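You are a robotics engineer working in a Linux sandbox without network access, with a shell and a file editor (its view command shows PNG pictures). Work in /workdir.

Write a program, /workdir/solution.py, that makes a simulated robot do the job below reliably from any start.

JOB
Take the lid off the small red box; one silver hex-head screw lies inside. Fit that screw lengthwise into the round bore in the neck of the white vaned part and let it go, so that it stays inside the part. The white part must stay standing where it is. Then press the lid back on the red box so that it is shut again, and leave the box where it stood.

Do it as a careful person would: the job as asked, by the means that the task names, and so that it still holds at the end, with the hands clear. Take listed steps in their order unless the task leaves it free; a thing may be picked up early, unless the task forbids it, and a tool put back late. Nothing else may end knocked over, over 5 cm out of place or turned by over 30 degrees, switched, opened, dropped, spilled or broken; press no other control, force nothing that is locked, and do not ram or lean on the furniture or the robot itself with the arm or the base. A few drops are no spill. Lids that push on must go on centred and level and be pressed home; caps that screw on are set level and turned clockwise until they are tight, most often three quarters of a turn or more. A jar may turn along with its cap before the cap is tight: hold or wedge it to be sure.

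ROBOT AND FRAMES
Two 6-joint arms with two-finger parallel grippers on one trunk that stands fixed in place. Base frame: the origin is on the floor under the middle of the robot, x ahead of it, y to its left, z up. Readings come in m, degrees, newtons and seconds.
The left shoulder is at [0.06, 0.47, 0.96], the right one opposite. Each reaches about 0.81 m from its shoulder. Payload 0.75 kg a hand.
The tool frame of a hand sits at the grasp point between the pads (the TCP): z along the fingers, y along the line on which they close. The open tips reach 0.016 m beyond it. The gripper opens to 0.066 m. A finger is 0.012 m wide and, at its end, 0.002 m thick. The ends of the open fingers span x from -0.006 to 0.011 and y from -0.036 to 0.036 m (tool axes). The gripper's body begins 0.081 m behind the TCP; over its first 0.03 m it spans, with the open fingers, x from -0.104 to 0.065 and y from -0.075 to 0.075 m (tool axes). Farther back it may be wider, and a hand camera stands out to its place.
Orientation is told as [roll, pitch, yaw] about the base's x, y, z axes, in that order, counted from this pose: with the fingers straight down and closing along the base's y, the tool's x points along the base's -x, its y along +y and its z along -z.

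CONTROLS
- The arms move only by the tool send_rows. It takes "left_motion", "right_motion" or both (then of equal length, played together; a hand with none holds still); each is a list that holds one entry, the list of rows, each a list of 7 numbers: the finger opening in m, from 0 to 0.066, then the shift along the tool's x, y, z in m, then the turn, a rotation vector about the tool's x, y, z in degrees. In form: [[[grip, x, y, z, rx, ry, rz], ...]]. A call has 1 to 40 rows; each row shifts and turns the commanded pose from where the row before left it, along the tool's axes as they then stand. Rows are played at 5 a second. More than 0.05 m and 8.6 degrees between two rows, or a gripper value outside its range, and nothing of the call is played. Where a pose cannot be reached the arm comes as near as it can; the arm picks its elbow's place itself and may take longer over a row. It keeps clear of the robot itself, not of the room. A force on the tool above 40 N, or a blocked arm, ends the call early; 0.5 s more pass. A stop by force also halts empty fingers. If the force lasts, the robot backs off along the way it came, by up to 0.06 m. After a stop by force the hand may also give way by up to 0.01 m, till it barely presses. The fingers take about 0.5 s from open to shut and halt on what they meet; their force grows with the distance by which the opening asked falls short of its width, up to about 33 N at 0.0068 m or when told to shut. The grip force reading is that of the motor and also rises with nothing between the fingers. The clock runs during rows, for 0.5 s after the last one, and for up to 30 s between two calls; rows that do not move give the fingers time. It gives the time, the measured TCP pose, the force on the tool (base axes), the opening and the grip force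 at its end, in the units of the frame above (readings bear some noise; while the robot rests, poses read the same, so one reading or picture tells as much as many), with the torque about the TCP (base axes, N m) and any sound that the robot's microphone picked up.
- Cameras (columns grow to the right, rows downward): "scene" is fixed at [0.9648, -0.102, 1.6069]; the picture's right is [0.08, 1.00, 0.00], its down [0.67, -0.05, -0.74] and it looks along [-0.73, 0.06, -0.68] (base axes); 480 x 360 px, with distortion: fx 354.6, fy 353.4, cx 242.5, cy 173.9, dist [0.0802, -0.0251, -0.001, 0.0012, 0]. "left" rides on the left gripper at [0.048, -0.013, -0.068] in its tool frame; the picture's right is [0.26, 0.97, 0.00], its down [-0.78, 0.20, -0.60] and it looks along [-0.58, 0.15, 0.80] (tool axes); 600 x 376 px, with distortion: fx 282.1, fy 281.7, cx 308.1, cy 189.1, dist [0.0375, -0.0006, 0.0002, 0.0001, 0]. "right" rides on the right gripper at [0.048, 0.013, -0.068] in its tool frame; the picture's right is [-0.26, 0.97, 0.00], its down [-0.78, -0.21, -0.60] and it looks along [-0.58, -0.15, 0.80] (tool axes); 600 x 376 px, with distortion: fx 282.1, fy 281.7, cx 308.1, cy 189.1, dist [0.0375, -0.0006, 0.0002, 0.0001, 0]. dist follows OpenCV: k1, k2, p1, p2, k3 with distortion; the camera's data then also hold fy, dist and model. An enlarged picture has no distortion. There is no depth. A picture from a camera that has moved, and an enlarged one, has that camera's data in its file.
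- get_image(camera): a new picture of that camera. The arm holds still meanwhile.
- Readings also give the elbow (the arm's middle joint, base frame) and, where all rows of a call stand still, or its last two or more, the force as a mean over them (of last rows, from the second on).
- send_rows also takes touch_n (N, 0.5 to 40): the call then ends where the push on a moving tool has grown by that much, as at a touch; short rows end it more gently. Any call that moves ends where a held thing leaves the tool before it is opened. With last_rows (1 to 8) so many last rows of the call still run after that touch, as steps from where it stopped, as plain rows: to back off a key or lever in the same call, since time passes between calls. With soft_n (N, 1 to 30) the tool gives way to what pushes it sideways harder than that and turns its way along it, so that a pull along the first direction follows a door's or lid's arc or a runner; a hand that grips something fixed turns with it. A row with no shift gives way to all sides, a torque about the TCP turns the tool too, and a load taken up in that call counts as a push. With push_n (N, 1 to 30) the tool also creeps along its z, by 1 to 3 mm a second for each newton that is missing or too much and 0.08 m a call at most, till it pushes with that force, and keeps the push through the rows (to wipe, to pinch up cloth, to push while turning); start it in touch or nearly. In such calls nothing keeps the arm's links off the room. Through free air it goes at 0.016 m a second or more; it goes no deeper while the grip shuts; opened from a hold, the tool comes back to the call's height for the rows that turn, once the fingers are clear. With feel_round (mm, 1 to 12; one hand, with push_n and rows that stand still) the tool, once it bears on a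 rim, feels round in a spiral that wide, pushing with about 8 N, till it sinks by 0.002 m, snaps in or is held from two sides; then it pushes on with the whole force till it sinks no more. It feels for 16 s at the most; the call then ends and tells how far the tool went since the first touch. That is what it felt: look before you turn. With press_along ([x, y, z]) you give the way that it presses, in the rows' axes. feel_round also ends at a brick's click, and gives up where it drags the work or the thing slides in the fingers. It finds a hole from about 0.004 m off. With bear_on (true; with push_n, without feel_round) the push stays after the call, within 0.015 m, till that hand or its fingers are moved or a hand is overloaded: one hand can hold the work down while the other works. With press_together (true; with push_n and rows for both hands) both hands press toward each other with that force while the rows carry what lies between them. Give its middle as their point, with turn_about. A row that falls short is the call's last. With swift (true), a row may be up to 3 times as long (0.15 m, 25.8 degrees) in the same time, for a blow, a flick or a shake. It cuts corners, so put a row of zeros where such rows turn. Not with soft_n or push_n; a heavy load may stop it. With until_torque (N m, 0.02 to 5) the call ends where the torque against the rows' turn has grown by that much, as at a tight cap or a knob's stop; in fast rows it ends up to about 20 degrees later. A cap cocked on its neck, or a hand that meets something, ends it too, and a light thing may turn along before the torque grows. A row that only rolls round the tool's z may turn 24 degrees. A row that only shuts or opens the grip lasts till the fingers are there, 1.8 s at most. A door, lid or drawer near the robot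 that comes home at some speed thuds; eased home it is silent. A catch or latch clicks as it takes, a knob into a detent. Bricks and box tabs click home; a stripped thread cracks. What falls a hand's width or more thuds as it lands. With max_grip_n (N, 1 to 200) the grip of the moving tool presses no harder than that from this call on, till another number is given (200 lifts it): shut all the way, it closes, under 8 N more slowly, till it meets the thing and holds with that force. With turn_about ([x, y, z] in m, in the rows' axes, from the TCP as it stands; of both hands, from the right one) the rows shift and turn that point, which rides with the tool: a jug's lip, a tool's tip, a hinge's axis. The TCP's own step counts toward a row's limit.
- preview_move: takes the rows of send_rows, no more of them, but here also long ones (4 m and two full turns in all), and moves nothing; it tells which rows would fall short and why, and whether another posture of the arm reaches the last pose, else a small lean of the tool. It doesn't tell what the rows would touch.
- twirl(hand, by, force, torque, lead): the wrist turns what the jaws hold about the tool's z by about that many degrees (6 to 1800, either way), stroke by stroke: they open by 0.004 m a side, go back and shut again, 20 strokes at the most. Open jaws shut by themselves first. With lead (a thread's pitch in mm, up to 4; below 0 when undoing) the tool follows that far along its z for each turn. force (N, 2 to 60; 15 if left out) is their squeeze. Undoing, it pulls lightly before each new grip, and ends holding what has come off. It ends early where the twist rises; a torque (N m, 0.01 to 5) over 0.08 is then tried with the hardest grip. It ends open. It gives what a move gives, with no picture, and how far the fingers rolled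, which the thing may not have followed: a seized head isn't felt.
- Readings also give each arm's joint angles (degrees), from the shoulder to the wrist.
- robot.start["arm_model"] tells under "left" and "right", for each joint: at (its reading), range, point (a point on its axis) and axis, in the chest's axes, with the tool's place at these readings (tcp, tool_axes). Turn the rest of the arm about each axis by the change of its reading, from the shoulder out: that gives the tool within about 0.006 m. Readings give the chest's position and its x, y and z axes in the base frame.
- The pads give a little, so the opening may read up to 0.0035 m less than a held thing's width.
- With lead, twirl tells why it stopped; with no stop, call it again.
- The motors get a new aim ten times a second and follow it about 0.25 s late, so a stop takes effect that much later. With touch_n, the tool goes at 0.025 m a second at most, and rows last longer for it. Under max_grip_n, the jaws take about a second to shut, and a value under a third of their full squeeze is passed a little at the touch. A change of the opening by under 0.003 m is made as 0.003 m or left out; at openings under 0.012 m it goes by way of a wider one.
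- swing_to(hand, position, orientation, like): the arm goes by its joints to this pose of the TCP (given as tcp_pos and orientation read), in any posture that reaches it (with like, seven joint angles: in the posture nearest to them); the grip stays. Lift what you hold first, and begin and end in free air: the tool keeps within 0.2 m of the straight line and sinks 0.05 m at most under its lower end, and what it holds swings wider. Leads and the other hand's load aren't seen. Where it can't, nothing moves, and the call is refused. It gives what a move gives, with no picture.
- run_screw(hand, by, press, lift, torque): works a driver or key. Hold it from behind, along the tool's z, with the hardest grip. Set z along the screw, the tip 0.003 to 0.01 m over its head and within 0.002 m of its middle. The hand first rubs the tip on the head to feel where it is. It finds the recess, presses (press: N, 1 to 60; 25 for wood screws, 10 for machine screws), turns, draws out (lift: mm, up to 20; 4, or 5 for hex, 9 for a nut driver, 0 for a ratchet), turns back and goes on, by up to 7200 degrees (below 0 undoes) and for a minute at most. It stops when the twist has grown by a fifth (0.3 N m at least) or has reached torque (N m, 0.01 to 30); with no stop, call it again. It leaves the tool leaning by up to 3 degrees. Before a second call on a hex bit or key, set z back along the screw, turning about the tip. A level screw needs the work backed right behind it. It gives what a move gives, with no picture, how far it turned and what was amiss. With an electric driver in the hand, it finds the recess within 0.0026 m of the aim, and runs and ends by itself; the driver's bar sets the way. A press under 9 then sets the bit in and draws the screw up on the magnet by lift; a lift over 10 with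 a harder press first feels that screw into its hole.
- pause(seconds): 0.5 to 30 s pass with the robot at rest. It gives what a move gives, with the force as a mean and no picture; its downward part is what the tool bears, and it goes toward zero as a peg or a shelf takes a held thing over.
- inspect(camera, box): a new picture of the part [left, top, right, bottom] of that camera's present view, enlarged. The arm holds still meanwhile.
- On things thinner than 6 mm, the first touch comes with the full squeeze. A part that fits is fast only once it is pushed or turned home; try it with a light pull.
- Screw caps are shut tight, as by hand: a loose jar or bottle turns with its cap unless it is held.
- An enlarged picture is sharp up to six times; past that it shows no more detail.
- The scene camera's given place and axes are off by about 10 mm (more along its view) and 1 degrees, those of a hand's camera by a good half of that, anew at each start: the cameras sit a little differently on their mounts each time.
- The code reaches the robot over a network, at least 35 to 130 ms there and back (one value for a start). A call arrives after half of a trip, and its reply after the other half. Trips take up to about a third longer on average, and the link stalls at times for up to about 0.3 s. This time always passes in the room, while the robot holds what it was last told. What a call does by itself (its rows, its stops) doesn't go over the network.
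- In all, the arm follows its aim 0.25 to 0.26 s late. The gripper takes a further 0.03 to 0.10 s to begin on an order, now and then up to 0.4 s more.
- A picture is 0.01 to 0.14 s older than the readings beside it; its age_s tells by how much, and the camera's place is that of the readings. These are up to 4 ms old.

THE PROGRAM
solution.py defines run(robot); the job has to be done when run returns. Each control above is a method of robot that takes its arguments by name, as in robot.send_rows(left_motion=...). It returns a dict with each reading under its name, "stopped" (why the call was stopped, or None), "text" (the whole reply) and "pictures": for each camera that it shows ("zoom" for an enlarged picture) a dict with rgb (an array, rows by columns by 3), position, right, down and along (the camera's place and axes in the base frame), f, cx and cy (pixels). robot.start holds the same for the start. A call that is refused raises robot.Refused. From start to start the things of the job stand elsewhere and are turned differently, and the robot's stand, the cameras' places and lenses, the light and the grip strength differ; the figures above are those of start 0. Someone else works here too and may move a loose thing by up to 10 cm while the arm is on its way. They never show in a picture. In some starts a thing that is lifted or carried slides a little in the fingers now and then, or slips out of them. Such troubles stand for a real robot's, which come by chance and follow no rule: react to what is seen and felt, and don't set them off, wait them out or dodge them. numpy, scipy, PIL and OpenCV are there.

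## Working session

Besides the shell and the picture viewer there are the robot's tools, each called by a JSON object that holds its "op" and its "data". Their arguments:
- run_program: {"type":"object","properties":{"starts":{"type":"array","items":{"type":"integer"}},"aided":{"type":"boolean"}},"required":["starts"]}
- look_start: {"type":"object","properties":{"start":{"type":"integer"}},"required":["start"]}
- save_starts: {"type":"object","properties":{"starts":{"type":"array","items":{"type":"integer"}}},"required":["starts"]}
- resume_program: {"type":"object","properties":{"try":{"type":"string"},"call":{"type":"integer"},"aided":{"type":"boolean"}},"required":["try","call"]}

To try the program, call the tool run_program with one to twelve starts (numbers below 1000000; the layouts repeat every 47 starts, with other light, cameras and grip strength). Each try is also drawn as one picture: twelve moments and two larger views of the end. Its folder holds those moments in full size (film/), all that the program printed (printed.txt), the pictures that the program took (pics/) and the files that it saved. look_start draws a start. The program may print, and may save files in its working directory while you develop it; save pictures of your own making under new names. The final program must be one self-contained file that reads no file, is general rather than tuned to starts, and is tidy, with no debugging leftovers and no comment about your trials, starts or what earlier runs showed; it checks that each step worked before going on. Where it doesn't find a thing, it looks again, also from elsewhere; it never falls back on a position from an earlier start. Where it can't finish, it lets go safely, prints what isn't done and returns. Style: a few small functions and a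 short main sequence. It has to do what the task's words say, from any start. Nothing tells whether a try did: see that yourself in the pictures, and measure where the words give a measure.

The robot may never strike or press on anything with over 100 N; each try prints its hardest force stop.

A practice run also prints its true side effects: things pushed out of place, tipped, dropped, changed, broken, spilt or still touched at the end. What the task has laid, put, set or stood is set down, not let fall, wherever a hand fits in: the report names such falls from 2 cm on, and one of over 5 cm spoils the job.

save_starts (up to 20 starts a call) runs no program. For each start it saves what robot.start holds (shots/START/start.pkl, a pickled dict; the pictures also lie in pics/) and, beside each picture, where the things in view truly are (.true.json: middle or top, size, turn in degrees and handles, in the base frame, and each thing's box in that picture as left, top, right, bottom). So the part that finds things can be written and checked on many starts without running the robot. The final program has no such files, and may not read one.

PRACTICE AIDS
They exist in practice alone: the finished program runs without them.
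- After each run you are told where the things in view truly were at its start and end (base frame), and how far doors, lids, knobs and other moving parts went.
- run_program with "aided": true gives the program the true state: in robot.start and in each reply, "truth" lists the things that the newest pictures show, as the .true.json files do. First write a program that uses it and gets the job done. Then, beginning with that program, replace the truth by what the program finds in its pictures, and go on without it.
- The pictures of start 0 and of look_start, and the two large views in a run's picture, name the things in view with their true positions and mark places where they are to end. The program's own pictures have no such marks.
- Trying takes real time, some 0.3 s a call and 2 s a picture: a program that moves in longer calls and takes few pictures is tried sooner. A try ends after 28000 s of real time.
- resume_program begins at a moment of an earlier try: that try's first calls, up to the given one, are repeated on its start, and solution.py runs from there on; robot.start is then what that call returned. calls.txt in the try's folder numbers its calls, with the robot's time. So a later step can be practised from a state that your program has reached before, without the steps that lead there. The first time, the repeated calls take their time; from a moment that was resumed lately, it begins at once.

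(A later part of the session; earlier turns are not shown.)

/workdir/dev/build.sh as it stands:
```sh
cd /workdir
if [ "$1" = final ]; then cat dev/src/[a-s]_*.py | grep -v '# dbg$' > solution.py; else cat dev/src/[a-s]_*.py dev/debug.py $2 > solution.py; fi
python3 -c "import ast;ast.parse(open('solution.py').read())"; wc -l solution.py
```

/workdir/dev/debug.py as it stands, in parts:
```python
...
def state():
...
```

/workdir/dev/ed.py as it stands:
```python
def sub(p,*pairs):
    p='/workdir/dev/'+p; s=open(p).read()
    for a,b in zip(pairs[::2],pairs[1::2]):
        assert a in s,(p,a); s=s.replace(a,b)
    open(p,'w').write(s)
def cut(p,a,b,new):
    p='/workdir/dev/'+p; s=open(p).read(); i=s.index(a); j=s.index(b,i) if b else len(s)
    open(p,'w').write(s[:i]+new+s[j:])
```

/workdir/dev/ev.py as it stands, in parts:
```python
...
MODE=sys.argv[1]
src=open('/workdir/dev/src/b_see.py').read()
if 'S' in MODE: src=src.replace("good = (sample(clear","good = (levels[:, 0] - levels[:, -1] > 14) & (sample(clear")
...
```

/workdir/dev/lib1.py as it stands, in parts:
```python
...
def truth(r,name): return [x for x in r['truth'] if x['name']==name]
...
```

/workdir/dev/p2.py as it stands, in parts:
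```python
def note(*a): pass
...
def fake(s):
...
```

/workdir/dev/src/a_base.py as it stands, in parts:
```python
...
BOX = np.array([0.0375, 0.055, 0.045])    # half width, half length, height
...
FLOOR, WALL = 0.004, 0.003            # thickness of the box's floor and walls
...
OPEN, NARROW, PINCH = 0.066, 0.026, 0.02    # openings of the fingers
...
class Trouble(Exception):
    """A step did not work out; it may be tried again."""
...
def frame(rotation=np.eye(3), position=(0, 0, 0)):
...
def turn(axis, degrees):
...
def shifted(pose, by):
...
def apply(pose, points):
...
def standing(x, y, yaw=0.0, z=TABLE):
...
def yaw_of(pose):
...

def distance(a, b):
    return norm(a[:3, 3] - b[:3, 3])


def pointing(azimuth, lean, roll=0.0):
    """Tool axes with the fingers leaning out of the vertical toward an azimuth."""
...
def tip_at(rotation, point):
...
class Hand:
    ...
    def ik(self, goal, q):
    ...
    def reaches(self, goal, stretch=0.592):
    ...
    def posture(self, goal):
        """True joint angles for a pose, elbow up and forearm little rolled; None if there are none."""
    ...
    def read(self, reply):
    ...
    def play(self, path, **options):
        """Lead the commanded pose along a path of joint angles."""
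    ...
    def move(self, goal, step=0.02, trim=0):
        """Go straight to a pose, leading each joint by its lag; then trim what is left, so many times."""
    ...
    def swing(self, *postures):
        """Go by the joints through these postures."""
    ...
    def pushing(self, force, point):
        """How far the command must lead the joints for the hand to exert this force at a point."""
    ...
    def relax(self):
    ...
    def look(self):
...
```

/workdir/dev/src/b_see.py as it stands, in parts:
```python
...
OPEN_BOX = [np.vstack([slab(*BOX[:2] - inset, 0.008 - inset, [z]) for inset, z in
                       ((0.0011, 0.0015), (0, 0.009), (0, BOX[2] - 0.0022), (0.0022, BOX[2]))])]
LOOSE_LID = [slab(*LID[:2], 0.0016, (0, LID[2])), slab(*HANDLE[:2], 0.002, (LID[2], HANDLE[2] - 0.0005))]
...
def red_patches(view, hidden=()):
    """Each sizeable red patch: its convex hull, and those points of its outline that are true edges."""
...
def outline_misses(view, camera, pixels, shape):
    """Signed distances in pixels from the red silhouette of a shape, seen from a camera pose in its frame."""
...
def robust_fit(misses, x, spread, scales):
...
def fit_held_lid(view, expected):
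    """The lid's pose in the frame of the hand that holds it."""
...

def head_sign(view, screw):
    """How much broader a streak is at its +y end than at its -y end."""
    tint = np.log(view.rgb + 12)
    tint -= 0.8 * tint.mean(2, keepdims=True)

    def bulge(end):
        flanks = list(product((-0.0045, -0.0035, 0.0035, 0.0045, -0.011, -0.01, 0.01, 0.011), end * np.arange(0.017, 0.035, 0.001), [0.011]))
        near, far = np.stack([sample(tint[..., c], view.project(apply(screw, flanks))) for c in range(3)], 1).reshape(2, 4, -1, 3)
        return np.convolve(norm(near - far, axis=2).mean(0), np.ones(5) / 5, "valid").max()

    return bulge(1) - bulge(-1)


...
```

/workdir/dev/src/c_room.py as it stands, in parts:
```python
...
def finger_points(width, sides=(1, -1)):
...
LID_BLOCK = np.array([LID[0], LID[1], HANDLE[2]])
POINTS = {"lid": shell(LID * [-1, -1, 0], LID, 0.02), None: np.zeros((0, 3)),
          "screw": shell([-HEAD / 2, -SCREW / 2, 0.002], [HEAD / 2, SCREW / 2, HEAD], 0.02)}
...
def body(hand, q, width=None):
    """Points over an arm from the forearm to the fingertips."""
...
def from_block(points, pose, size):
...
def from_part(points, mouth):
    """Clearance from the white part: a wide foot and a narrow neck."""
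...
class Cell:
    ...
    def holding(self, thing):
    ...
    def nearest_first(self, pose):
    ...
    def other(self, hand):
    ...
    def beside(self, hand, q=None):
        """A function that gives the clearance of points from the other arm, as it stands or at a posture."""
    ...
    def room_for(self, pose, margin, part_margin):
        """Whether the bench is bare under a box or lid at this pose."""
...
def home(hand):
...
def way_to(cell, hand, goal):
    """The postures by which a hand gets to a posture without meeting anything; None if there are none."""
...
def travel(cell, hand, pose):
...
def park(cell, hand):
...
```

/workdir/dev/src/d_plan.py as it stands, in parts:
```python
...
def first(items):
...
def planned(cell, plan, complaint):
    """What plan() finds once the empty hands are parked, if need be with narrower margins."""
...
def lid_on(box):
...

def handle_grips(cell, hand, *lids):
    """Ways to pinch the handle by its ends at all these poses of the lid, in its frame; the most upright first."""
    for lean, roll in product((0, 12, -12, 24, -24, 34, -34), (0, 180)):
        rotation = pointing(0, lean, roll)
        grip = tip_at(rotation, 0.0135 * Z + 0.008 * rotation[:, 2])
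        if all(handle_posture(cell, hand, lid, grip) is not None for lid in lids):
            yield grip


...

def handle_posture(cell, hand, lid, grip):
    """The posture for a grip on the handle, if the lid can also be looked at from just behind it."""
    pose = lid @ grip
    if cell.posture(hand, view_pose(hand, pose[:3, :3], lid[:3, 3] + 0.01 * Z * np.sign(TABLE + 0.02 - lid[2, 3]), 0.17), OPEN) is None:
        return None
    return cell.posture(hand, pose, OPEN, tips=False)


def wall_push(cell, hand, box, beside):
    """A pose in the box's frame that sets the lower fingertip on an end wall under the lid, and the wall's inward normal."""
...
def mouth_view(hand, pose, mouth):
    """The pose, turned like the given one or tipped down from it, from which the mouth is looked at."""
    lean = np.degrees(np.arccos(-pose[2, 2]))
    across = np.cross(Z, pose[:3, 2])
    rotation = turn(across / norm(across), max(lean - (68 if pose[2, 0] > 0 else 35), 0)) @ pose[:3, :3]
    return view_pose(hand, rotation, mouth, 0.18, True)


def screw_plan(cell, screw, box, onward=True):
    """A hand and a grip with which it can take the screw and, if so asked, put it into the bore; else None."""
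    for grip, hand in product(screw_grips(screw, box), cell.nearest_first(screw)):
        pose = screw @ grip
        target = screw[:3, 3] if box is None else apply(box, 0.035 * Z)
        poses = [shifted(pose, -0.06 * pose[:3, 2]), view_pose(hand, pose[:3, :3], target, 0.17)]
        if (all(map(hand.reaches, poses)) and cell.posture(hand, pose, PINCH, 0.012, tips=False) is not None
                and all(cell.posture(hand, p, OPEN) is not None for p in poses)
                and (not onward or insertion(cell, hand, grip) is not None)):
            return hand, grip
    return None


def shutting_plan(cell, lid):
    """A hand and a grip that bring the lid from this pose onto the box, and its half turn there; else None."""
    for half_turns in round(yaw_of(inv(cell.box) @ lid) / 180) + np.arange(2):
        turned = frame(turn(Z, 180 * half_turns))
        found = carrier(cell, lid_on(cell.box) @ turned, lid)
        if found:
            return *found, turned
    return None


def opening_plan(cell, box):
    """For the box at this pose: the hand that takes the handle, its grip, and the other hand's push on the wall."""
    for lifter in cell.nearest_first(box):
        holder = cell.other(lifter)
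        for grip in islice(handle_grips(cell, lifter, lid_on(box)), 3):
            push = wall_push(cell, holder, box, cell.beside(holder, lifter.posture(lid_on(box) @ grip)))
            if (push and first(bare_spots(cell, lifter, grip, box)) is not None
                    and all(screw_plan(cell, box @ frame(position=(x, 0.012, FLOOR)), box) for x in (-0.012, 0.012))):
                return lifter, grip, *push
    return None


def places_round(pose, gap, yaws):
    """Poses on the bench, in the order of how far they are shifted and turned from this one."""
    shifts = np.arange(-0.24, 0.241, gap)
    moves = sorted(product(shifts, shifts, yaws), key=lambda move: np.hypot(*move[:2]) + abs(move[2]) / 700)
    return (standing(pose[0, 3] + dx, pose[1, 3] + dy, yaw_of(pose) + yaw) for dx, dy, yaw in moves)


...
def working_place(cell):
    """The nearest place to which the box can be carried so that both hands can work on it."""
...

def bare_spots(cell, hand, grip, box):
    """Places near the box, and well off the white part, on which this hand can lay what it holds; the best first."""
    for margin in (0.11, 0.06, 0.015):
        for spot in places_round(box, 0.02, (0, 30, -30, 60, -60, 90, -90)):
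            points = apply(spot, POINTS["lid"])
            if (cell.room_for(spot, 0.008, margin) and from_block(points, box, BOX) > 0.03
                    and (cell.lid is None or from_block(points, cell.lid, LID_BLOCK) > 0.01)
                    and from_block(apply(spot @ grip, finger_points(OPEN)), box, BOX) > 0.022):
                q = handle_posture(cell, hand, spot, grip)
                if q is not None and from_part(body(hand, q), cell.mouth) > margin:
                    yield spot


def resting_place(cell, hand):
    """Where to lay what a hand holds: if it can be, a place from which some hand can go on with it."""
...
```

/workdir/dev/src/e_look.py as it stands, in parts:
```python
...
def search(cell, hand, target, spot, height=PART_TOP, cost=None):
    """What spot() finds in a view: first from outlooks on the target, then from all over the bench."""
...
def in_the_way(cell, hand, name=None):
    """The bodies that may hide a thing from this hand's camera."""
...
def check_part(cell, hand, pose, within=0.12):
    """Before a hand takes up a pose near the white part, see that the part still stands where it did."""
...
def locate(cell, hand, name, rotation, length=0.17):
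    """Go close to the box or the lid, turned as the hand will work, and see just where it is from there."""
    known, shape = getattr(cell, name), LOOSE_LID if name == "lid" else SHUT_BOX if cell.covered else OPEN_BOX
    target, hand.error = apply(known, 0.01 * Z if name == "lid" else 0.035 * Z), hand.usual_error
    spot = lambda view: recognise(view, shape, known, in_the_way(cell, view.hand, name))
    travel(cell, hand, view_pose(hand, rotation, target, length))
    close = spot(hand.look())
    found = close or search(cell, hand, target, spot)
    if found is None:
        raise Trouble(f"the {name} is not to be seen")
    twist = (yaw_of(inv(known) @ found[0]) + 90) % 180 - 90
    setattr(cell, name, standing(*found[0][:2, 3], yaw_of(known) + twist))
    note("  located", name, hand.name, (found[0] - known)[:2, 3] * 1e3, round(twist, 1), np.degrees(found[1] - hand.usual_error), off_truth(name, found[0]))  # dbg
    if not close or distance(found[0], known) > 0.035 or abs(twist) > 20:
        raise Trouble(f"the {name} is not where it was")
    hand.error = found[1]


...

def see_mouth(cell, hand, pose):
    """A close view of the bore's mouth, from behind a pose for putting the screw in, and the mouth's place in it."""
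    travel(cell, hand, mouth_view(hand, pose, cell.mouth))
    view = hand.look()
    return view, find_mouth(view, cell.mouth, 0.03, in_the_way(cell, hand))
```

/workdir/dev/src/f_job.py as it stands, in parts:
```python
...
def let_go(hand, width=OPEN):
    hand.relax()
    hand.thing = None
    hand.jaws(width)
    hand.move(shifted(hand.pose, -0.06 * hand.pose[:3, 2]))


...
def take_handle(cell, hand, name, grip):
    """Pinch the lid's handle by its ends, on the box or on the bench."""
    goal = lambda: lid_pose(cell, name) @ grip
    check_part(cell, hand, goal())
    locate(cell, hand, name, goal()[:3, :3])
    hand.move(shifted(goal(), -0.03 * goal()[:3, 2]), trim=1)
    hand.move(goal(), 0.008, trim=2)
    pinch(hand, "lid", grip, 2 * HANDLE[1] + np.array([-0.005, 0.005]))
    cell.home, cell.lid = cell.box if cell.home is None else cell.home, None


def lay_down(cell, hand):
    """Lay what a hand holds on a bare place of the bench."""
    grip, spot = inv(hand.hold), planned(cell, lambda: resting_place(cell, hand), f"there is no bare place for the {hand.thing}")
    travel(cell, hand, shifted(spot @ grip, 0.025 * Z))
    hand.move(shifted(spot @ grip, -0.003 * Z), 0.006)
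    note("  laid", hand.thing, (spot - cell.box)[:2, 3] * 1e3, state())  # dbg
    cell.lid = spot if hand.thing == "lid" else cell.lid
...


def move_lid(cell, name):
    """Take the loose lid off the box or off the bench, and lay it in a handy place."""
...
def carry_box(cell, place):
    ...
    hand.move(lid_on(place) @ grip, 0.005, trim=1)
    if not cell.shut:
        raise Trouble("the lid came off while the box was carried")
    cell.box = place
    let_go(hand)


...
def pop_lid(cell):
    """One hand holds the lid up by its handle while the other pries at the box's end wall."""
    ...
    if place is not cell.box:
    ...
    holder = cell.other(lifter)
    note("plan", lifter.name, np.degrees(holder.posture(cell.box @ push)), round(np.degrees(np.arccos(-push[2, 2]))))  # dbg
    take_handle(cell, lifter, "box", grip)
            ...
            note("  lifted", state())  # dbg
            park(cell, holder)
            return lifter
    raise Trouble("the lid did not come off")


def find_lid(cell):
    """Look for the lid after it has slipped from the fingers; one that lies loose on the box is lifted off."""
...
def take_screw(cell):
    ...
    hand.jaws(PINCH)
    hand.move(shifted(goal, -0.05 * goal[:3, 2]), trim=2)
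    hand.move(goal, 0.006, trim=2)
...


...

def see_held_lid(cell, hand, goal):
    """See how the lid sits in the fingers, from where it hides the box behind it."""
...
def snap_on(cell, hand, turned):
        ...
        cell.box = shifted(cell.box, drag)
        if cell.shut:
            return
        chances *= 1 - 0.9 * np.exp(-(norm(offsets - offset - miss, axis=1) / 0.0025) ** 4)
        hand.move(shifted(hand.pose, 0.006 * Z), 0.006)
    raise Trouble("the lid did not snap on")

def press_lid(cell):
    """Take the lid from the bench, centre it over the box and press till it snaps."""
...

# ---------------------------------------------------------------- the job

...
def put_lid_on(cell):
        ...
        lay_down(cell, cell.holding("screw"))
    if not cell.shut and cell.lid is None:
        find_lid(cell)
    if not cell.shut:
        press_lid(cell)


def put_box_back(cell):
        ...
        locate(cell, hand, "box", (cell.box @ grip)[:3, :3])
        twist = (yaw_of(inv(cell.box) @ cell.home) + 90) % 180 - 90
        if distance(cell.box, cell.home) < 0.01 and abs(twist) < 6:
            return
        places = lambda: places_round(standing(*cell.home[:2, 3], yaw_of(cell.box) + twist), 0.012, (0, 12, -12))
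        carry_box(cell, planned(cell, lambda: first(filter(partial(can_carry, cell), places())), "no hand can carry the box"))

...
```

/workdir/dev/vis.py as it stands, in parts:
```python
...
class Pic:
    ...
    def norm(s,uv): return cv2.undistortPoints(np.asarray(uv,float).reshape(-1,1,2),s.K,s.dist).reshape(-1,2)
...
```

```bash
cd /workdir; cat dev/off.py; cat dev/lay.py; cat > /tmp/q1.py <<'EOF'
import sys; sys.argv=['x']
exec(open('/workdir/dev/p2.py').read().split("if __name__")[0])
for s,bx in ((23,(.422,-.018)),(27,(.494,-.01))):
    c=fake(s); c.box=standing(*bx); 
    A,grip,push,inw=opening_plan(c,c.box)
    A.q=A.posture(shifted(lid_on(c.box)@grip,.035*Z)); A.thing='lid'; A.hold=inv(grip); A.grip=0; c.shut=False
    print(s,A.name,np.degrees(A.q).round())
    t=time.time(); spot=resting_place(c,A); print('spot',(spot-c.box)[:2,3],yaw_of(spot),time.time()-t)
    q=A.posture(shifted(spot@grip,.025*Z)); print(None if q is None else np.degrees(q).round(), np.degrees(A.posture(spot@grip)).round())
    t=time.time(); w=way_to(c,A,q); print(w and len(w),time.time()-t)
EOF
python3 /tmp/q1.py
```

```text
import pickle,glob,sys,types,time
import numpy as np
np.set_printoptions(precision=2,suppress=True,linewidth=200)
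for f in sorted(glob.glob('/workdir/dev/src/[a-s]_*.py')): exec(compile(open(f).read(),f,'exec'))
def load(run):
    st,D,LG=pickle.load(open(f'/workdir/runs/{run}/data.pkl','rb')); rb=types.SimpleNamespace(start=st)
    H={n:Hand(n,st,None) for n in('left','right')}; V=[]
    for d in D:
        h=H[d['hand']]; h.q=d['q']; h.width=d['width']; v=View(d['pic'],h); v.tag=d['tag']; v.truth={}
        for t in d['truth']: v.truth.setdefault(t['name'],[]).append(np.array(t['centre']))
        V.append(v)
    return H,V,LG
RUNS=[f'021_start{s}' for s in(0,1,3,5,10,17,21,27,33,42,43)]
def sheet(ims,cols,sc=1,name='/workdir/dev/v.png'):
    ims=[cv2.resize(np.clip(i if i.ndim==3 else np.dstack([i]*3),0,255).astype(np.uint8),None,fx=sc,fy=sc,interpolation=cv2.INTER_AREA if sc<1 else cv2.INTER_CUBIC) for i in ims]
    h=max(i.shape[0] for i in ims); w=max(i.shape[1] for i in ims); S=np.zeros((-(-len(ims)//cols)*h,cols*w,3),np.uint8)
    for k,i in enumerate(ims): S[k//cols*h:k//cols*h+i.shape[0],k%cols*w:k%cols*w+i.shape[1]]=i
    cv2.imwrite(name,S[:,:,::-1])
import json,glob,numpy as np,pickle
def things(s):
    out={}
    for f in glob.glob(f'/workdir/shots/{s}/pics/*.true.json'):
        for t in json.load(open(f))['things']: out[(t['name'],tuple(t['centre']))]=t
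    return list(out.values())
if __name__=='__main__':
  rows=[]
  for s in range(47):
    th=things(s)+(things(s+47) if s+47<60 else [])
    g=lambda n:sorted({tuple(t['centre'][:2]) for t in th if t['name']==n})
    b=g('parts box'); w=g('calibration master'); c=[x for x in g('swirler casting') if x[0]<.72]
    d=lambda p,sg:round(float(np.hypot(p[0]-.06,p[1]-.47*sg)),2)
    rows.append((b[0][1] if b else 9,s,b,w,c,[(d(p[0],1),d(p[0],-1)) for p in (b,w) if p]))
  for r in sorted(rows): print(*r[1:])AttributeError: 'NoneType' object has no attribute 'degrees'

The above exception was the direct cause of the following exception:

Traceback (most recent call last):
  File "/tmp/q1.py", line 7, in <module>
    print(s,A.name,np.degrees(A.q).round())
                   ~~~~~~~~~~^^^^^
TypeError: loop of ufunc does not support argument 0 of type NoneType which has no callable degrees method
```

```bash
cd /workdir; cp -r dev/src dev/src_bak5; cat > /tmp/e1.py <<'EOF'
exec(open('/workdir/dev/ed.py').read())
sub('src/a_base.py','''def distance(a, b):''','''def levelled(pose):
    return standing(*pose[:2, 3], yaw_of(pose))


def aligned(pose, like):
    """The pose of a box or lid, given the half turn that brings it nearest to another pose."""
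    return pose @ frame(turn(Z, 180 * round(yaw_of(inv(pose) @ like) / 180)))


def backed(pose, by):
    return shifted(pose, -by * pose[:3, 2])


def distance(a, b):''')
sub('src/b_see.py','''def head_sign(view, screw):''','''def fit_lid_on_rim(view, box, hidden):
    """How the loose lid on the rim is shifted and turned against the box; None if the view does not tell."""
    camera = lambda x: frame(cv2.Rodrigues(x[6:])[0], x[3:6]) @ inv(box) @ view.pose
    shape = lambda x: OPEN_BOX + [apply(standing(*x[:3], BOX[2]), part) for part in LOOSE_LID]
    for _, pixels in red_patches(view, hidden):
        misses = lambda x: outline_misses(view, camera(x), pixels, shape(x))
        x = robust_fit(misses, np.zeros(9), np.array([0.005, 0.005, 3, 0.02, 0.02, 0.004, 0.015, 0.015, 0.1]), (20, 5, 2, 0.7))
        note("   rim", x[:2] * 1e3, round(x[2], 1), x[3:6] * 1e3, np.degrees(x[6:]), len(pixels), np.percentile(np.abs(misses(x)), [50, 80, 90]), true_offset(box))  # dbg
        if len(pixels) > 70 and np.percentile(np.abs(misses(x)), 80) < 1 and norm(x[3:6]) < 0.04:
            return standing(*x[:3], 0)
    return None


def head_sign(view, screw):''')
cut('src/d_plan.py','def handle_grips(','def handle_posture(','''def handle_grips(cell, hands, *lids):
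    """The hands, with grips in the lid's frame, that can pinch its handle at all these poses; the most upright first."""
    for lean, hand, roll in product((0, 12, -12, 24, -24, 34, -34), hands, (0, 180)):
        rotation = pointing(0, lean, roll)
        grip = tip_at(rotation, 0.0135 * Z + 0.008 * rotation[:, 2])
        if all(handle_posture(cell, hand, lid, grip) is not None for lid in lids):
            yield hand, grip


def carrier(cell, *lids):
    return first(handle_grips(cell, cell.nearest_first(lids[0]), *lids))


''')
cut('src/d_plan.py','def shutting_plan(','def opening_plan(','''def shutting_plan(cell):
    """A hand and a grip that bring the lid from the bench onto the box, and the lid's pose as that grip counts it."""
    lid = aligned(cell.lid, cell.box)
    return first((hand, grip, pose) for hand, grip in handle_grips(cell, cell.nearest_first(cell.box), lid_on(cell.box))
                 for pose in (lid, lid @ frame(turn(Z, 180))) if handle_posture(cell, hand, pose, grip) is not None)


''')
sub('src/d_plan.py','''        for grip in islice(handle_grips(cell, lifter, lid_on(box)), 3):''','''        for _, grip in islice(handle_grips(cell, [lifter], lid_on(box)), 3):''',
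'first(bare_spots(cell, lifter, grip, box)) is not None','first(bare_spots(cell, lifter, grip, box, 0.02)) is not None')
s=open('/workdir/dev/src/d_plan.py').read(); s=s[:s.index('def bare_spots(')]+'''def bare_spots(cell, hand, grip, box, margin):
    """Places round the box, and so far off the white part, on which this hand can lay what it holds; the nearest first."""
    for spot in places_round(box, 0.02, (0, 30, -30, 60, -60, 90, -90)):
        points = apply(spot, POINTS["lid"])
        if (hand.reaches(spot @ grip) and cell.room_for(spot, 0.008 * cell.caution, margin)
                and from_block(points, box, BOX) > 0.01 + 0.02 * cell.caution
                and (cell.lid is None or from_block(points, cell.lid, LID_BLOCK) > 0.01)
                and from_block(apply(spot @ grip, finger_points(OPEN)), box, BOX) > 0.01 + 0.012 * cell.caution):
            q = handle_posture(cell, hand, spot, grip)
            if q is not None and from_part(body(hand, q), cell.mouth) > margin:
                yield spot


def resting_places(cell, hand):
    """Where to lay what a hand holds; first the places from which a hand can best go on with it."""
    box = aligned(cell.box, hand.pose @ hand.hold)
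    onward = list(handle_grips(cell, cell.nearest_first(box), lid_on(box)))
    for margin in (0.11, 0.06, 0.015):
        spots = list(islice(bare_spots(cell, hand, inv(hand.hold), box, margin), 300))
        if hand.thing == "lid":
            yield from (spot for (taker, grip), spot in product(onward, spots) if handle_posture(cell, taker, spot, grip) is not None)
        else:
            yield from (spot for spot in spots if screw_plan(cell, spot, None))
    yield from spots
'''
open('/workdir/dev/src/d_plan.py','w').write(s)
sub('src/d_plan.py','poses = [shifted(pose, -0.06 * pose[:3, 2]), view_pose','poses = [backed(pose, 0.06), view_pose')
sub('src/f_job.py','hand.move(shifted(hand.pose, -0.06 * hand.pose[:3, 2]))','hand.move(backed(hand.pose, 0.06))',
'hand.move(shifted(goal(), -0.03 * goal()[:3, 2]), trim=1)','hand.move(backed(goal(), 0.03), trim=1)',
'hand.move(shifted(goal, -0.05 * goal[:3, 2]), trim=2)','hand.move(backed(goal, 0.05), trim=2)',
'''    grip, spot = inv(hand.hold), planned(cell, lambda: resting_place(cell, hand), f"there is no bare place for the {hand.thing}")
    travel(cell, hand, shifted(spot @ grip, 0.025 * Z))
''','''    grip = inv(hand.hold)
    ways = lambda: ((spot, way_to(cell, hand, hand.posture(backed(spot @ grip, 0.03)))) for spot in islice(resting_places(cell, hand), 8))
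    spot, way = planned(cell, lambda: first(pair for pair in ways() if pair[1]), f"there is no bare place for the {hand.thing}")
    hand.swing(*way)
''')
cut('src/f_job.py','def see_held_lid(','# ---------------------------------------------------------------- the job','''def fetch_lid(cell):
    """See just where the box is, then take the lid from the bench with the same hand."""
    if cell.lid is None:
        find_lid(cell)
    try:
        hand, grip, cell.lid = planned(cell, lambda: shutting_plan(cell), "no hand reaches both the lid and the box")
    except Trouble:
        move_lid(cell, "lid")
        raise
    note("shutting", hand.name, round(np.degrees(np.arccos(-grip[2, 2]))))  # dbg
    check_part(cell, hand, lid_on(cell.box) @ grip)
    locate(cell, hand, "box", (cell.box @ grip)[:3, :3])
    error_at_box = hand.error
    take_handle(cell, hand, "lid", grip)
    hand.move(backed(hand.pose, 0.018), 0.008)
    hand.error = error_at_box
    return hand


def see_held_lid(cell, hand):
    """See how the lid sits in the fingers, from where it hides the box behind it."""
    goal = lid_on(cell.box) @ inv(hand.hold)
    ray = apply(goal, hand.camera[:3, 3]) - lid_on(cell.box)[:3, 3]
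    travel(cell, hand, shifted(goal, 0.045 * ray / norm(ray)))
    hand.hold = fit_held_lid(hand.look(), hand.hold)


def press_on(cell, hand, goal):
    """Set the lid on the rim and press, ever harder, till it snaps."""
    hand.move(shifted(goal, 0.007 * Z), 0.008, trim=1)
    hand.move(shifted(goal, -0.003 * Z), 0.004)
    rest = hand.q
    note("  landed", (hand.pose - goal)[:3, 3] * 1e3, state()[:66])  # dbg
    for force in (6, 10, 14):
        if not cell.shut:
            hand.play([rest + hand.pushing(-force * Z, goal[:3, 3])] * 2)
    note("  pressed", force, (hand.pose - goal)[:3, 3] * 1e3, state()[:66])  # dbg


def snap_on(cell, hand):
    """Press the lid on; where it does not snap, the other hand's camera tells how far off the middle it lies."""
    see_held_lid(cell, hand)
    looker, target = cell.other(hand), apply(cell.box, 0.03 * Z)
    spot = lambda view: fit_lid_on_rim(view, cell.box, in_the_way(cell, view.hand, "box"))
    for _ in range(6):
        press_on(cell, hand, lid_on(cell.box) @ inv(hand.hold))
        if cell.shut:
            return let_go(hand)
        hand.relax()
        offset = search(cell, looker, target, spot, cost=oblique(target))
        if offset is None:
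            break
        cell.box = levelled(hand.pose @ hand.hold @ inv(offset))
        hand.move(shifted(hand.pose, 0.006 * Z), 0.006)
    raise Trouble("the lid did not snap on")


''')
sub('src/f_job.py','''    if cell.shut:
        lay_down(cell, pop_lid(cell))
    if cell.lid is None:''','''    if cell.shut:
        pop_lid(cell)
    if cell.holding("lid"):
        lay_down(cell, cell.holding("lid"))
    if cell.lid is None:''','''    if not cell.shut and cell.lid is None:
        find_lid(cell)
    if not cell.shut:
        press_lid(cell)
''','''    if not cell.shut:
        snap_on(cell, cell.holding("lid") or fetch_lid(cell))
''','''            park(cell, holder)
            return lifter
''','''            return
''','''        twist = (yaw_of(inv(cell.box) @ cell.home) + 90) % 180 - 90
        if distance(cell.box, cell.home) < 0.01 and abs(twist) < 6:
            return
        places = lambda: places_round(standing(*cell.home[:2, 3], yaw_of(cell.box) + twist), 0.012, (0, 12, -12))
''','''        goal = aligned(cell.home, cell.box)
        if distance(cell.box, goal) < 0.01 and abs(yaw_of(inv(cell.box) @ goal)) < 6:
            return
        places = lambda: places_round(goal, 0.012, (0, 12, -12))
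''')
sub('src/e_look.py','''    twist = (yaw_of(inv(known) @ found[0]) + 90) % 180 - 90
    setattr(cell, name, standing(*found[0][:2, 3], yaw_of(known) + twist))
''','''    pose = aligned(found[0], known)
    twist = yaw_of(inv(known) @ pose)
    setattr(cell, name, pose)
''','''def see_mouth(''','''def oblique(target):
    """A cost that prefers the outlooks that are near a target and see it from the side."""
    return lambda choice: norm((choice[1] - target) * [1, 1, 2.5])


def see_mouth(''')
EOF
python3 /tmp/e1.py; cat >> dev/debug.py <<'EOF'
def true_offset(box):
    b, l = W.truth.get("parts box"), W.truth.get("parts box lid")
    return b and l and ("true", (box[:3, :3].T @ (np.array(l["centre"]) - b["centre"]))[:2] * 1e3, l["yaw"] - b["yaw"], l["tilt"])
EOF
cat > /tmp/q1.py <<'EOF'
import sys; S=list(map(int,sys.argv[1:])); sys.argv=['x']
exec(open('/workdir/dev/p2.py').read().split("if __name__")[0])
lean=lambda g:round(np.degrees(np.arccos(-g[2,2])))
for s in S:
    c=fake(s); box=c.box; t=time.time()
    c.box=box if opening_plan(c,box) else working_place(c)
    A,grip,push,inw=opening_plan(c,c.box); t0=time.time()-t; st=c.box
    A.q=A.ik(shifted(lid_on(c.box)@grip,.035*Z),A.posture(lid_on(c.box)@grip)); A.thing='lid'; A.hold=inv(grip); A.grip=0; c.shut=False
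    c.box=shifted(c.box,.012*c.box[:3,:3]@inw)
    t=time.time()
    for k,spot in enumerate(islice(resting_places(c,A),8)):
        w=way_to(c,A,A.posture(backed(spot@grip,.03)))
        if w: break
    else: print(s,'NO SPOT'); continue
    t1=time.time()-t
    A.thing=None; A.grip=OPEN; A.q=A.posture(home(A)); c.lid=spot
    p=shutting_plan(c)
    print(s,box[:2,3],(st-box)[:2,3],A.name,lean(grip),'spot',k,(spot-c.box)[:2,3],round(yaw_of(spot)),'part',round(from_part(apply(spot,POINTS['lid']),c.mouth),3),'way',len(w),'shut',p and (p[0].name,lean(p[1])),round(t0),round(t1),flush=True)
EOF
export OMP_NUM_THREADS=1 OPENBLAS_NUM_THREADS=1; (timeout 550 python3 /tmp/q1.py 3 7 25 33 42 45 22 43 19 12 34 13 35 39 26 1 36 11 44 8 46 9 20 > /tmp/p1.txt 2>&1 &  timeout 550 python3 /tmp/q1.py 30 15 17 32 37 40 4 16 21 23 27 29 6 14 24 10 31 28 41 18 0 38 2 5 > /tmp/p2.txt 2>&1; wait); cat /tmp/p1.txt /tmp/p2.txt | sed 's/  */ /g; s/0\././g; s/\. / /g'
```

```text
3 [ .48 -.29] [-.06 .06] right 0 spot 0 [ .12 -.04] 0 part .18 way 2 shut ('right', 0) 2 1
7 [ .43 -.25] [-.03  ] right 0 spot 0 [-.08 .14] -10 part .071 way 2 shut ('right', 0) 1 1
25 [ .38 -.24] [ .] right 0 spot 0 [-.1 .12] 10 part .047 way 2 shut ('right', 0) 1 1
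33 [ .43 -.23] [-.06 -.03] right 0 spot 0 [ .12 - ] 20 part .19 way 2 shut ('right', 0) 3 1
42 [ .43 -.22] [-.03 .03] right 0 spot 0 [ .12 -.08] -10 part .119 way 2 shut ('right', 0) 2 1
45 [ .43 -.22] [ .] right 0 spot 0 [-.1 -.04] 20 part .193 way 2 shut ('right', 0) 0 0
22 [ .43 -.21] [ .] right 0 spot 0 [ .12 -.06] 0 part .274 way 2 shut ('right', 0) 0 0
43 [ .43 -.17] [-.06 -.03] right 0 spot 0 [ .14 -.04] 10 part .12 way 2 shut ('right', 0) 5 1
19 [ .43 -.17] [ .] right 0 spot 0 [-.1 -.04] 20 part .187 way 2 shut ('right', 0) 0 1
12 [ .48 -.15] [ .] right 0 spot 0 [-.08 -.08] 60 part .159 way 2 shut ('right', 0) 3 1
34 [ .43 -.14] [ .] right 0 spot 0 [-.1 -.04] 20 part .208 way 2 shut ('right', 0) 0 1
13 [ .43 -.13] [ .] right 0 spot 0 [ .1 -.14] 0 part .315 way 2 shut ('right', 0) 0 1
35 [ .43 -.13] [ .] right 0 spot 0 [- -.16] 0 part .277 way 2 shut ('right', 0) 0 1
39 [ .38 -.12] [ .] left 34 spot 0 [.14 .22] -70 part .086 way 3 shut ('left', 34) 1 1
26 [ .43 -.12] [ .] right 0 spot 0 [-.08 -.08] 40 part .171 way 2 shut ('right', 0) 1 0
1 [ .38 -.11] [ .] right 0 spot 0 [-.1 -.04] 20 part .211 way 2 shut ('right', 0) 1 1
36 [ .48 -.11] [ .] right 0 spot 0 [-.1 -.04] 20 part .201 way 2 shut ('right', 0) 0 1
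11 [ .43 -.1 ] [-.03 .03] left 34 spot 0 [.18 .22] -60 part .089 way 6 shut ('left', 34) 1 10
44 [ .38 -.1 ] [ .] left 34 spot 0 [.1 .24] -50 part .026 way 4 shut ('left', 24) 1 2
8 [ .42 -.1 ] [ .] right 0 spot 0 [- -.16] 0 part .314 way 2 shut ('right', 0) 0 1
46 [ .41 -.1 ] [ .] left 34 spot 0 [-.08 .24] -20 part .018 way 3 shut ('left', 34) 1 1
9 [ .48 -.1 ] [-.03  ] right 0 spot 0 [ .04 -.14] 20 part .234 way 2 shut ('right', 0) 1 1
20 [ .38 -.1 ] [ .] left 34 spot 0 [.2 .24] -20 part .101 way 4 shut ('left', 24) 1 3
30 [ .43 -.1 ] [ .] right 0 spot 0 [-.1 -.04] 20 part .191 way 2 shut ('right', 0) 0 1
15 [ .43 -.09] [ .] left 34 spot 0 [-.1 .04] -20 part .027 way 2 shut ('right', 0) 1 1
17 [ .43 -.09] [ .] right 0 spot 0 [ .12 -.12] 0 part .311 way 3 shut ('right', 0) 0 1
32 [ .38 -.09] [ .] left 24 spot 0 [.06 .14] 40 part .043 way 2 shut ('right', 24) 1 1
37 [ .43 -.08] [ .] left 34 spot 0 [-.1 .04] -20 part .063 way 2 shut ('right', 0) 1 0
40 [ .48 -.07] [ .] left 34 spot 0 [-.1 .04] -20 part .086 way 2 shut ('right', 12) 1 1
4 [ .43 -.06] [-.03 .03] right 0 spot 0 [- -.16] 0 part .342 way 2 shut ('right', 0) 18 1
16 [ .43 -.06] [ .] right 0 spot 0 [- -.16] 0 part .26 way 2 shut ('right', 0) 0 2
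21 [ .41 -.05] [ .] right 0 spot 0 [-.1 -.04] 20 part .245 way 2 shut ('right', 0) 6 2
23 [ .45 -.05] [-.03 .03] right 0 spot 0 [- -.16] 0 part .311 way 2 shut ('right', 0) 13 2
27 [ .55 -.05] [-.03  ] left 34 spot 0 [-.14 -.04] -20 part .137 way 2 shut ('right', 34) 1 0
29 [ .43 -.05] [ .] left 34 spot 0 [-.1 .14] 0 part .099 way 3 shut ('left', 24) 0 1
6 [ .43 -.02] [ .] left 24 spot 0 [-.1 .14] 0 part .046 way 2 shut ('left', 12) 0 1
14 [ .43 -.02] [ .] left 24 spot 0 [-.1 .14] 0 part .075 way 4 shut ('left', 12) 0 1
24 [ .43 - ] [ .] left 12 spot 4 [-.08 .12] -30 part .025 way 2 shut ('left', 12) 1 26
10 [.37  ] [ .] left 0 spot 0 [-.06 .2 ] 0 part .056 way 2 shut ('left', 0) 1 1
31 [.48 .03] [ .] left 24 spot 0 [-.1 -.12] -10 part .172 way 3 shut ('left', 24) 2 0
28 [.43 .04] [ .] left 0 spot 0 [-.1 .14] -90 part .062 way 2 shut ('left', 0) 0 1
41 [.43 .05] [ .] left 0 spot 0 [.1 .14] 0 part .088 way 2 shut ('left', 0) 0 1
18 [.43 .06] [ .] left 0 spot 2 [.08 .24] 0 part .021 way 6 shut ('left', 0) 0 12
0 [.43 .07] [ .] left 0 spot 0 [.1 .14] 0 part .082 way 2 shut ('left', 0) 0 1
38 [.38 .08] [ .] left 0 spot 0 [.12 .04] 0 part .145 way 2 shut ('left', 0) 0 0
2 [.43 .11] [ .] left 0 spot 0 [-.1 -.14] 0 part .184 way 2 shut ('left', 0) 0 0
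5 [.43 .12] [ .] left 0 spot 0 [-.1 -.14] 0 part .212 way 2 shut ('left', 0) 0 0
```

```bash
cd /workdir; cat > /tmp/q2.py <<'EOF'
src=open('/tmp/q1.py').read()
src=src.replace("for s in S:","""LIM=S.pop(0)
def opening_plan(cell, box):
    for lifter in cell.nearest_first(box):
        holder = cell.other(lifter)
        for _, grip in islice(handle_grips(cell, [lifter], lid_on(box)), 3):
            if lean(grip)>LIM: break
            push = wall_push(cell, holder, box, cell.beside(holder, lifter.posture(lid_on(box) @ grip)))
            if (push and distance(next(bare_spots(cell, lifter, grip, box, 0.03),frame()),box)<0.18
                    and all(screw_plan(cell, box @ frame(position=(x, 0.012, FLOOR)), box) for x in (-0.012, 0.012))):
                return lifter, grip, *push
    return None
for s in S:""").replace("A,grip,push,inw=opening","\n    if c.box is None: print(s,'NONE'); continue\n    A,grip,push,inw=opening").replace("(st-box)[:2,3],","(st-box)[:2,3],round(yaw_of(st)),")
exec(src)
EOF
export OMP_NUM_THREADS=1 OPENBLAS_NUM_THREADS=1; L="39 11 44 46 20 15 32 37 40 27 29 6 14 24 10 31 18"; (timeout 550 python3 /tmp/q2.py 24 $L > /tmp/p1.txt 2>&1 &  timeout 550 python3 /tmp/q2.py 12 $L > /tmp/p2.txt 2>&1; wait); cat /tmp/p1.txt /tmp/p2.txt | sed 's/  */ /g; s/0\././g; s/\. / /g'
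```

```text
39 [ .38 -.12] [ .03 -.03] 20 right 0 spot 0 [-.1 -.04] 20 part .2 way 2 shut ('right', 0) 4 1
11 [ .43 -.1 ] [ .] 40 right 0 spot 0 [-.08 -.08] 40 part .201 way 2 shut ('right', 0) 1 1
44 [ .38 -.1 ] [  -.09] 20 right 0 spot 0 [ .14 -.02] 20 part .208 way 2 shut ('right', 0) 12 0
46 [ .41 -.1 ] [ .] 40 right 24 spot 0 [-.12 -.06] 70 part .176 way 3 shut ('right', 12) 1 2
20 [ .38 -.1 ] [-.03 -.06] 0 right 0 spot 0 [ .12 -.08] 0 part .249 way 2 shut ('right', 0) 4 1
15 [ .43 -.09] [ .] 40 right 0 spot 0 [-.06 -.1 ] 40 part .15 way 2 shut ('right', 0) 1 1
32 [ .38 -.09] [ .] -20 left 24 spot 0 [.06 .14] 40 part .043 way 2 shut ('right', 24) 1 1
37 [ .43 -.08] [-.03 .03] 0 left 24 spot 0 [-.06 .16] 0 part .017 way 2 shut ('left', 24) 1 1
40 [ .48 -.07] [  -.03] 20 right 0 spot 0 [-.1 -.04] 20 part .213 way 2 shut ('right', 0) 2 1
27 [ .55 -.05] [-.06 .03] -20 left 24 spot 0 [-.1 .04] -20 part .03 way 2 shut ('left', 24) 4 1
29 [ .43 -.05] [ .] 20 right 0 spot 0 [-.1 -.04] 20 part .178 way 3 shut ('right', 0) 0 2
6 [ .43 -.02] [ .] 0 left 24 spot 0 [-.1 .14] 0 part .046 way 2 shut ('left', 12) 0 1
14 [ .43 -.02] [ .] 0 left 24 spot 0 [-.1 .14] 0 part .075 way 4 shut ('left', 12) 0 1
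24 [ .43 - ] [ .] 0 left 12 spot 4 [-.08 .12] -30 part .025 way 2 shut ('left', 12) 1 26
10 [.37  ] [ .] 0 left 0 spot 0 [-.06 .24] 0 part .065 way 2 shut ('left', 0) 1 1
31 [.48 .03] [ .] 20 left 24 spot 0 [-.1 -.12] -10 part .172 way 3 shut ('left', 24) 2 0
18 [.43 .06] [ .] 0 left 12 spot 0 [-.1 -.14] 0 part .172 way 2 shut ('left', 12) 1 0
39 [ .38 -.12] [ .03 -.03] 20 right 0 spot 0 [-.1 -.04] 20 part .2 way 2 shut ('right', 0) 3 1
11 [ .43 -.1 ] [ .] 40 right 0 spot 0 [-.08 -.08] 40 part .201 way 2 shut ('right', 0) 1 1
44 [ .38 -.1 ] [  -.09] 20 right 0 spot 0 [ .14 -.02] 20 part .208 way 2 shut ('right', 0) 9 0
46 [ .41 -.1 ] [-.06 .06] 0 left 12 spot 0 [-.08 .2 ] 0 part .068 way 2 shut ('left', 0) 3 1
20 [ .38 -.1 ] [-.03 -.06] 0 right 0 spot 0 [ .12 -.08] 0 part .249 way 2 shut ('right', 0) 2 1
15 [ .43 -.09] [ .] 40 right 0 spot 0 [-.06 -.1 ] 40 part .15 way 2 shut ('right', 0) 1 1
32 [ .38 -.09] [  -.03] 20 right 0 spot 0 [-.1 -.04] 20 part .22 way 2 shut ('right', 0) 2 1
37 [ .43 -.08] [ .] 40 right 0 spot 0 [-.08 -.08] 40 part .181 way 2 shut ('right', 0) 1 1
40 [ .48 -.07] [  -.03] 20 right 0 spot 0 [-.1 -.04] 20 part .213 way 2 shut ('right', 0) 1 1
27 [ .55 -.05] [-.06 -.06] 20 right 0 spot 0 [-.1 -.04] 20 part .208 way 2 shut ('right', 0) 3 1
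29 [ .43 -.05] [ .] 20 right 0 spot 0 [-.1 -.04] 20 part .178 way 3 shut ('right', 0) 0 2
6 [ .43 -.02] [ .] 20 right 0 spot 0 [-.08 -.1 ] 20 part .161 way 3 shut ('right', 0) 1 2
14 [ .43 -.02] [ .] 20 right 12 spot 0 [-.1 -.04] 20 part .159 way 3 shut ('right', 0) 0 2
24 [ .43 - ] [ .] 0 left 12 spot 4 [-.08 .12] -30 part .025 way 2 shut ('left', 12) 1 27
10 [.37  ] [ .] 0 left 0 spot 0 [-.06 .24] 0 part .065 way 2 shut ('left', 0) 1 1
31 [.48 .03] [-.06  ] 20 right 12 spot 0 [ .04 -.14] 20 part .195 way 2 shut ('right', 12) 9 2
18 [.43 .06] [ .] 0 left 12 spot 0 [-.1 -.14] 0 part .172 way 2 shut ('left', 12) 1 0
```

```bash
cd /workdir; cat > /tmp/e1.py <<'EOF'
exec(open('/workdir/dev/ed.py').read())
sub('src/a_base.py','''def levelled(pose):''','''def lean_of(pose):
    return np.degrees(np.arccos(-pose[2, 2]))


def levelled(pose):''')
cut('src/d_plan.py','def opening_plan(','def places_round(','''def opening_plan(cell, box):
    """For the box at this pose: the hand that takes the handle, its grip, and the other hand's push on the wall."""
    for lifter, grip in handle_grips(cell, cell.nearest_first(box), lid_on(box)):
        if lean_of(grip) > 13 / cell.caution:
            break
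        holder = cell.other(lifter)
        push = wall_push(cell, holder, box, cell.beside(holder, lifter.posture(lid_on(box) @ grip)))
        if (push and first(bare_spots(cell, lifter, grip, box, 0.03 * cell.caution, 0.18 / cell.caution)) is not None
                and all(screw_plan(cell, box @ frame(position=(x, 0.012, FLOOR)), box) for x in (-0.012, 0.012))):
            return lifter, grip, *push
    return None


''')
sub('src/d_plan.py','''    lean = np.degrees(np.arccos(-pose[2, 2]))
''','','max(lean - (68','max(lean_of(pose) - (68',
'''def bare_spots(cell, hand, grip, box, margin):
    """Places round the box, and so far off the white part, on which this hand can lay what it holds; the nearest first."""''','''def bare_spots(cell, hand, grip, box, margin, within):
    """Places so near the box, and by a margin off the white part, on which this hand can lay what it holds."""''',
'if (hand.reaches(spot @ grip) and cell.room_for','if (distance(spot, box) < within and hand.reaches(spot @ grip) and cell.room_for',
'for margin in (0.11, 0.06, 0.015):','for margin, within in (0.11, 0.2), (0.06, 0.2), (0.015, 0.2), (0.015, 1):','box, margin), 300','box, margin, within), 300')
sub('src/f_job.py','round(np.degrees(np.arccos(-grip[2, 2])))','round(lean_of(grip))','round(np.degrees(np.arccos(-push[2, 2])))','round(lean_of(push)), round(lean_of(grip))')
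EOF
python3 /tmp/e1.py; sed -i 's/(st-box)\[:2,3\],/(st-box)[:2,3],round(yaw_of(st)),/' /tmp/q1.py
export OMP_NUM_THREADS=1 OPENBLAS_NUM_THREADS=1; (timeout 550 python3 /tmp/q1.py 3 7 25 33 42 45 22 43 19 12 34 13 35 39 26 1 36 11 44 8 46 9 20 > /tmp/p1.txt 2>&1 &  timeout 550 python3 /tmp/q1.py 30 15 17 32 37 40 4 16 21 23 27 29 6 14 24 10 31 28 41 18 0 38 2 5 > /tmp/p2.txt 2>&1; wait); cat /tmp/p1.txt /tmp/p2.txt | sed 's/  */ /g; s/0\././g; s/\. / /g'
cat > dev/t.py <<'EOF'
_press_on = press_on
CNT=[0]
def press_on(cell, hand, goal):
    CNT[0]+=1
    if CNT[0] in (1,2,3):
        a=cell.dice.uniform(0,6.28); r=(0.009,0.005,0.004)[CNT[0]-1]; d=np.array([r*np.cos(a),r*np.sin(a),0]); note("  forced", cell.box[:3,:3].T@d*1e3)
        goal=shifted(goal,d)
    _press_on(cell, hand, goal)
EOF
bash dev/build.sh dbg dev/t.py
```

```text
3 [ .48 -.29] [-.06 .06] 0 right 0 spot 0 [ .12 -.04] 0 part .18 way 2 shut ('right', 0) 2 1
7 [ .43 -.25] [-.03 .03] 0 right 12 spot 0 [-.06 .16] -30 part .032 way 3 shut ('right', 0) 2 1
25 [ .38 -.24] [ .] 40 right 0 spot 0 [-.1 .12] 10 part .047 way 2 shut ('right', 0) 2 1
33 [ .43 -.23] [-.06 -.03] 20 right 0 spot 0 [ .12 - ] 20 part .19 way 2 shut ('right', 0) 6 1
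42 [ .43 -.22] [-.03  ] 20 right 12 spot 0 [ .14 -.04] 20 part .129 way 3 shut ('right', 0) 2 0
45 [ .43 -.22] [ .] 20 right 0 spot 0 [-.1 -.04] 20 part .193 way 2 shut ('right', 0) 1 0
22 [ .43 -.21] [ .] 0 right 0 spot 0 [ .12 -.06] 0 part .274 way 2 shut ('right', 0) 0 0
43 [ .43 -.17] [-.06 -.03] 40 right 0 spot 0 [ .14 -.04] 10 part .12 way 2 shut ('right', 0) 8 1
19 [ .43 -.17] [ .] 20 right 0 spot 0 [-.1 -.04] 20 part .187 way 2 shut ('right', 0) 0 1
12 [ .48 -.15] [ .] 60 right 0 spot 0 [-.08 -.08] 60 part .159 way 2 shut ('right', 0) 4 1
34 [ .43 -.14] [ .] 20 right 0 spot 0 [-.1 -.04] 20 part .208 way 2 shut ('right', 0) 1 1
13 [ .43 -.13] [ .] 0 right 0 spot 0 [ .1 -.14] 0 part .315 way 2 shut ('right', 0) 0 1
35 [ .43 -.13] [ .] 0 right 0 spot 0 [- -.16] 0 part .277 way 2 shut ('right', 0) 0 1
39 [ .38 -.12] [ .03 -.03] 20 right 0 spot 0 [-.1 -.04] 20 part .2 way 2 shut ('right', 0) 4 1
26 [ .43 -.12] [ .] 40 right 0 spot 0 [-.08 -.08] 40 part .171 way 2 shut ('right', 0) 1 0
1 [ .38 -.11] [ .] 20 right 0 spot 0 [-.1 -.04] 20 part .211 way 2 shut ('right', 0) 1 1
36 [ .48 -.11] [ .] 20 right 0 spot 0 [-.1 -.04] 20 part .201 way 2 shut ('right', 0) 1 1
11 [ .43 -.1 ] [ .] 40 right 0 spot 0 [-.08 -.08] 40 part .201 way 2 shut ('right', 0) 1 1
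44 [ .38 -.1 ] [-.03 -.06] 20 right 12 spot 0 [ .12 -.06] -10 part .189 way 3 shut ('right', 0) 9 1
8 [ .42 -.1 ] [ .] 0 right 0 spot 0 [- -.16] 0 part .314 way 2 shut ('right', 0) 0 1
46 [ .41 -.1 ] [-.03 -.03] 20 right 12 spot 0 [-.1 -.04] 20 part .167 way 3 shut ('right', 0) 3 1
9 [ .48 -.1 ] [-.03  ] 20 right 0 spot 0 [ .04 -.14] 20 part .234 way 2 shut ('right', 0) 1 1
20 [ .38 -.1 ] [-.03 -.06] 0 right 0 spot 0 [ .12 -.08] 0 part .249 way 2 shut ('right', 0) 3 1
30 [ .43 -.1 ] [ .] 20 right 0 spot 0 [-.1 -.04] 20 part .191 way 2 shut ('right', 0) 1 1
15 [ .43 -.09] [ .] 40 right 0 spot 0 [-.06 -.1 ] 40 part .15 way 2 shut ('right', 0) 1 1
17 [ .43 -.09] [ .] 0 right 0 spot 0 [ .12 -.12] 0 part .311 way 3 shut ('right', 0) 0 1
32 [ .38 -.09] [  -.03] 20 right 0 spot 0 [-.1 -.04] 20 part .22 way 2 shut ('right', 0) 3 1
37 [ .43 -.08] [ .] 40 right 0 spot 0 [-.08 -.08] 40 part .181 way 2 shut ('right', 0) 1 1
40 [ .48 -.07] [  -.03] 20 right 0 spot 0 [-.1 -.04] 20 part .213 way 2 shut ('right', 0) 2 1
4 [ .43 -.06] [-.03 .03] 0 right 0 spot 0 [- -.16] 0 part .342 way 2 shut ('right', 0) 20 1
16 [ .43 -.06] [ .] 0 right 0 spot 0 [- -.16] 0 part .26 way 2 shut ('right', 0) 0 1
21 [ .41 -.05] [ .] 20 right 0 spot 0 [-.1 -.04] 20 part .245 way 2 shut ('right', 0) 3 2
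23 [ .45 -.05] [-.03 .03] 0 right 0 spot 0 [- -.16] 0 part .311 way 2 shut ('right', 0) 11 1
27 [ .55 -.05] [-.06 -.06] 20 right 0 spot 0 [-.1 -.04] 20 part .208 way 2 shut ('right', 0) 3 1
29 [ .43 -.05] [ .] 20 right 0 spot 0 [-.1 -.04] 20 part .178 way 3 shut ('right', 0) 1 1
6 [ .43 -.02] [ .] 20 right 0 spot 0 [-.08 -.1 ] 20 part .161 way 3 shut ('right', 0) 1 1
14 [ .43 -.02] [ .] 20 right 12 spot 0 [-.1 -.04] 20 part .159 way 3 shut ('right', 0) 0 1
24 [ .43 - ] [ .] 0 left 12 spot 4 [-.08 .12] -30 part .025 way 2 shut ('left', 12) 1 27
10 [.37  ] [ .] 0 left 0 spot 0 [-.04 .14] 90 part .018 way 2 shut ('left', 0) 1 1
31 [.48 .03] [-.06  ] 20 right 12 spot 0 [ .04 -.14] 20 part .195 way 2 shut ('right', 12) 8 1
28 [.43 .04] [ .] 0 left 0 spot 0 [-.1 .14] -90 part .062 way 2 shut ('left', 0) 0 1
41 [.43 .05] [ .] 0 left 0 spot 0 [.1 .14] 0 part .088 way 2 shut ('left', 0) 0 1
18 [.43 .06] [ .] 0 left 12 spot 0 [-.1 -.14] 0 part .172 way 2 shut ('left', 12) 1 0
0 [.43 .07] [ .] 0 left 0 spot 0 [.1 .14] 0 part .082 way 2 shut ('left', 0) 0 1
38 [.38 .08] [ .] 0 left 0 spot 0 [.12 .04] 0 part .145 way 2 shut ('left', 0) 0 0
2 [.43 .11] [ .] 0 left 0 spot 0 [-.1 -.14] 0 part .184 way 2 shut ('left', 0) 0 0
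5 [.43 .12] [ .] 0 left 0 spot 0 [-.1 -.14] 0 part .212 way 2 shut ('left', 0) 0 0
1554 solution.py
```

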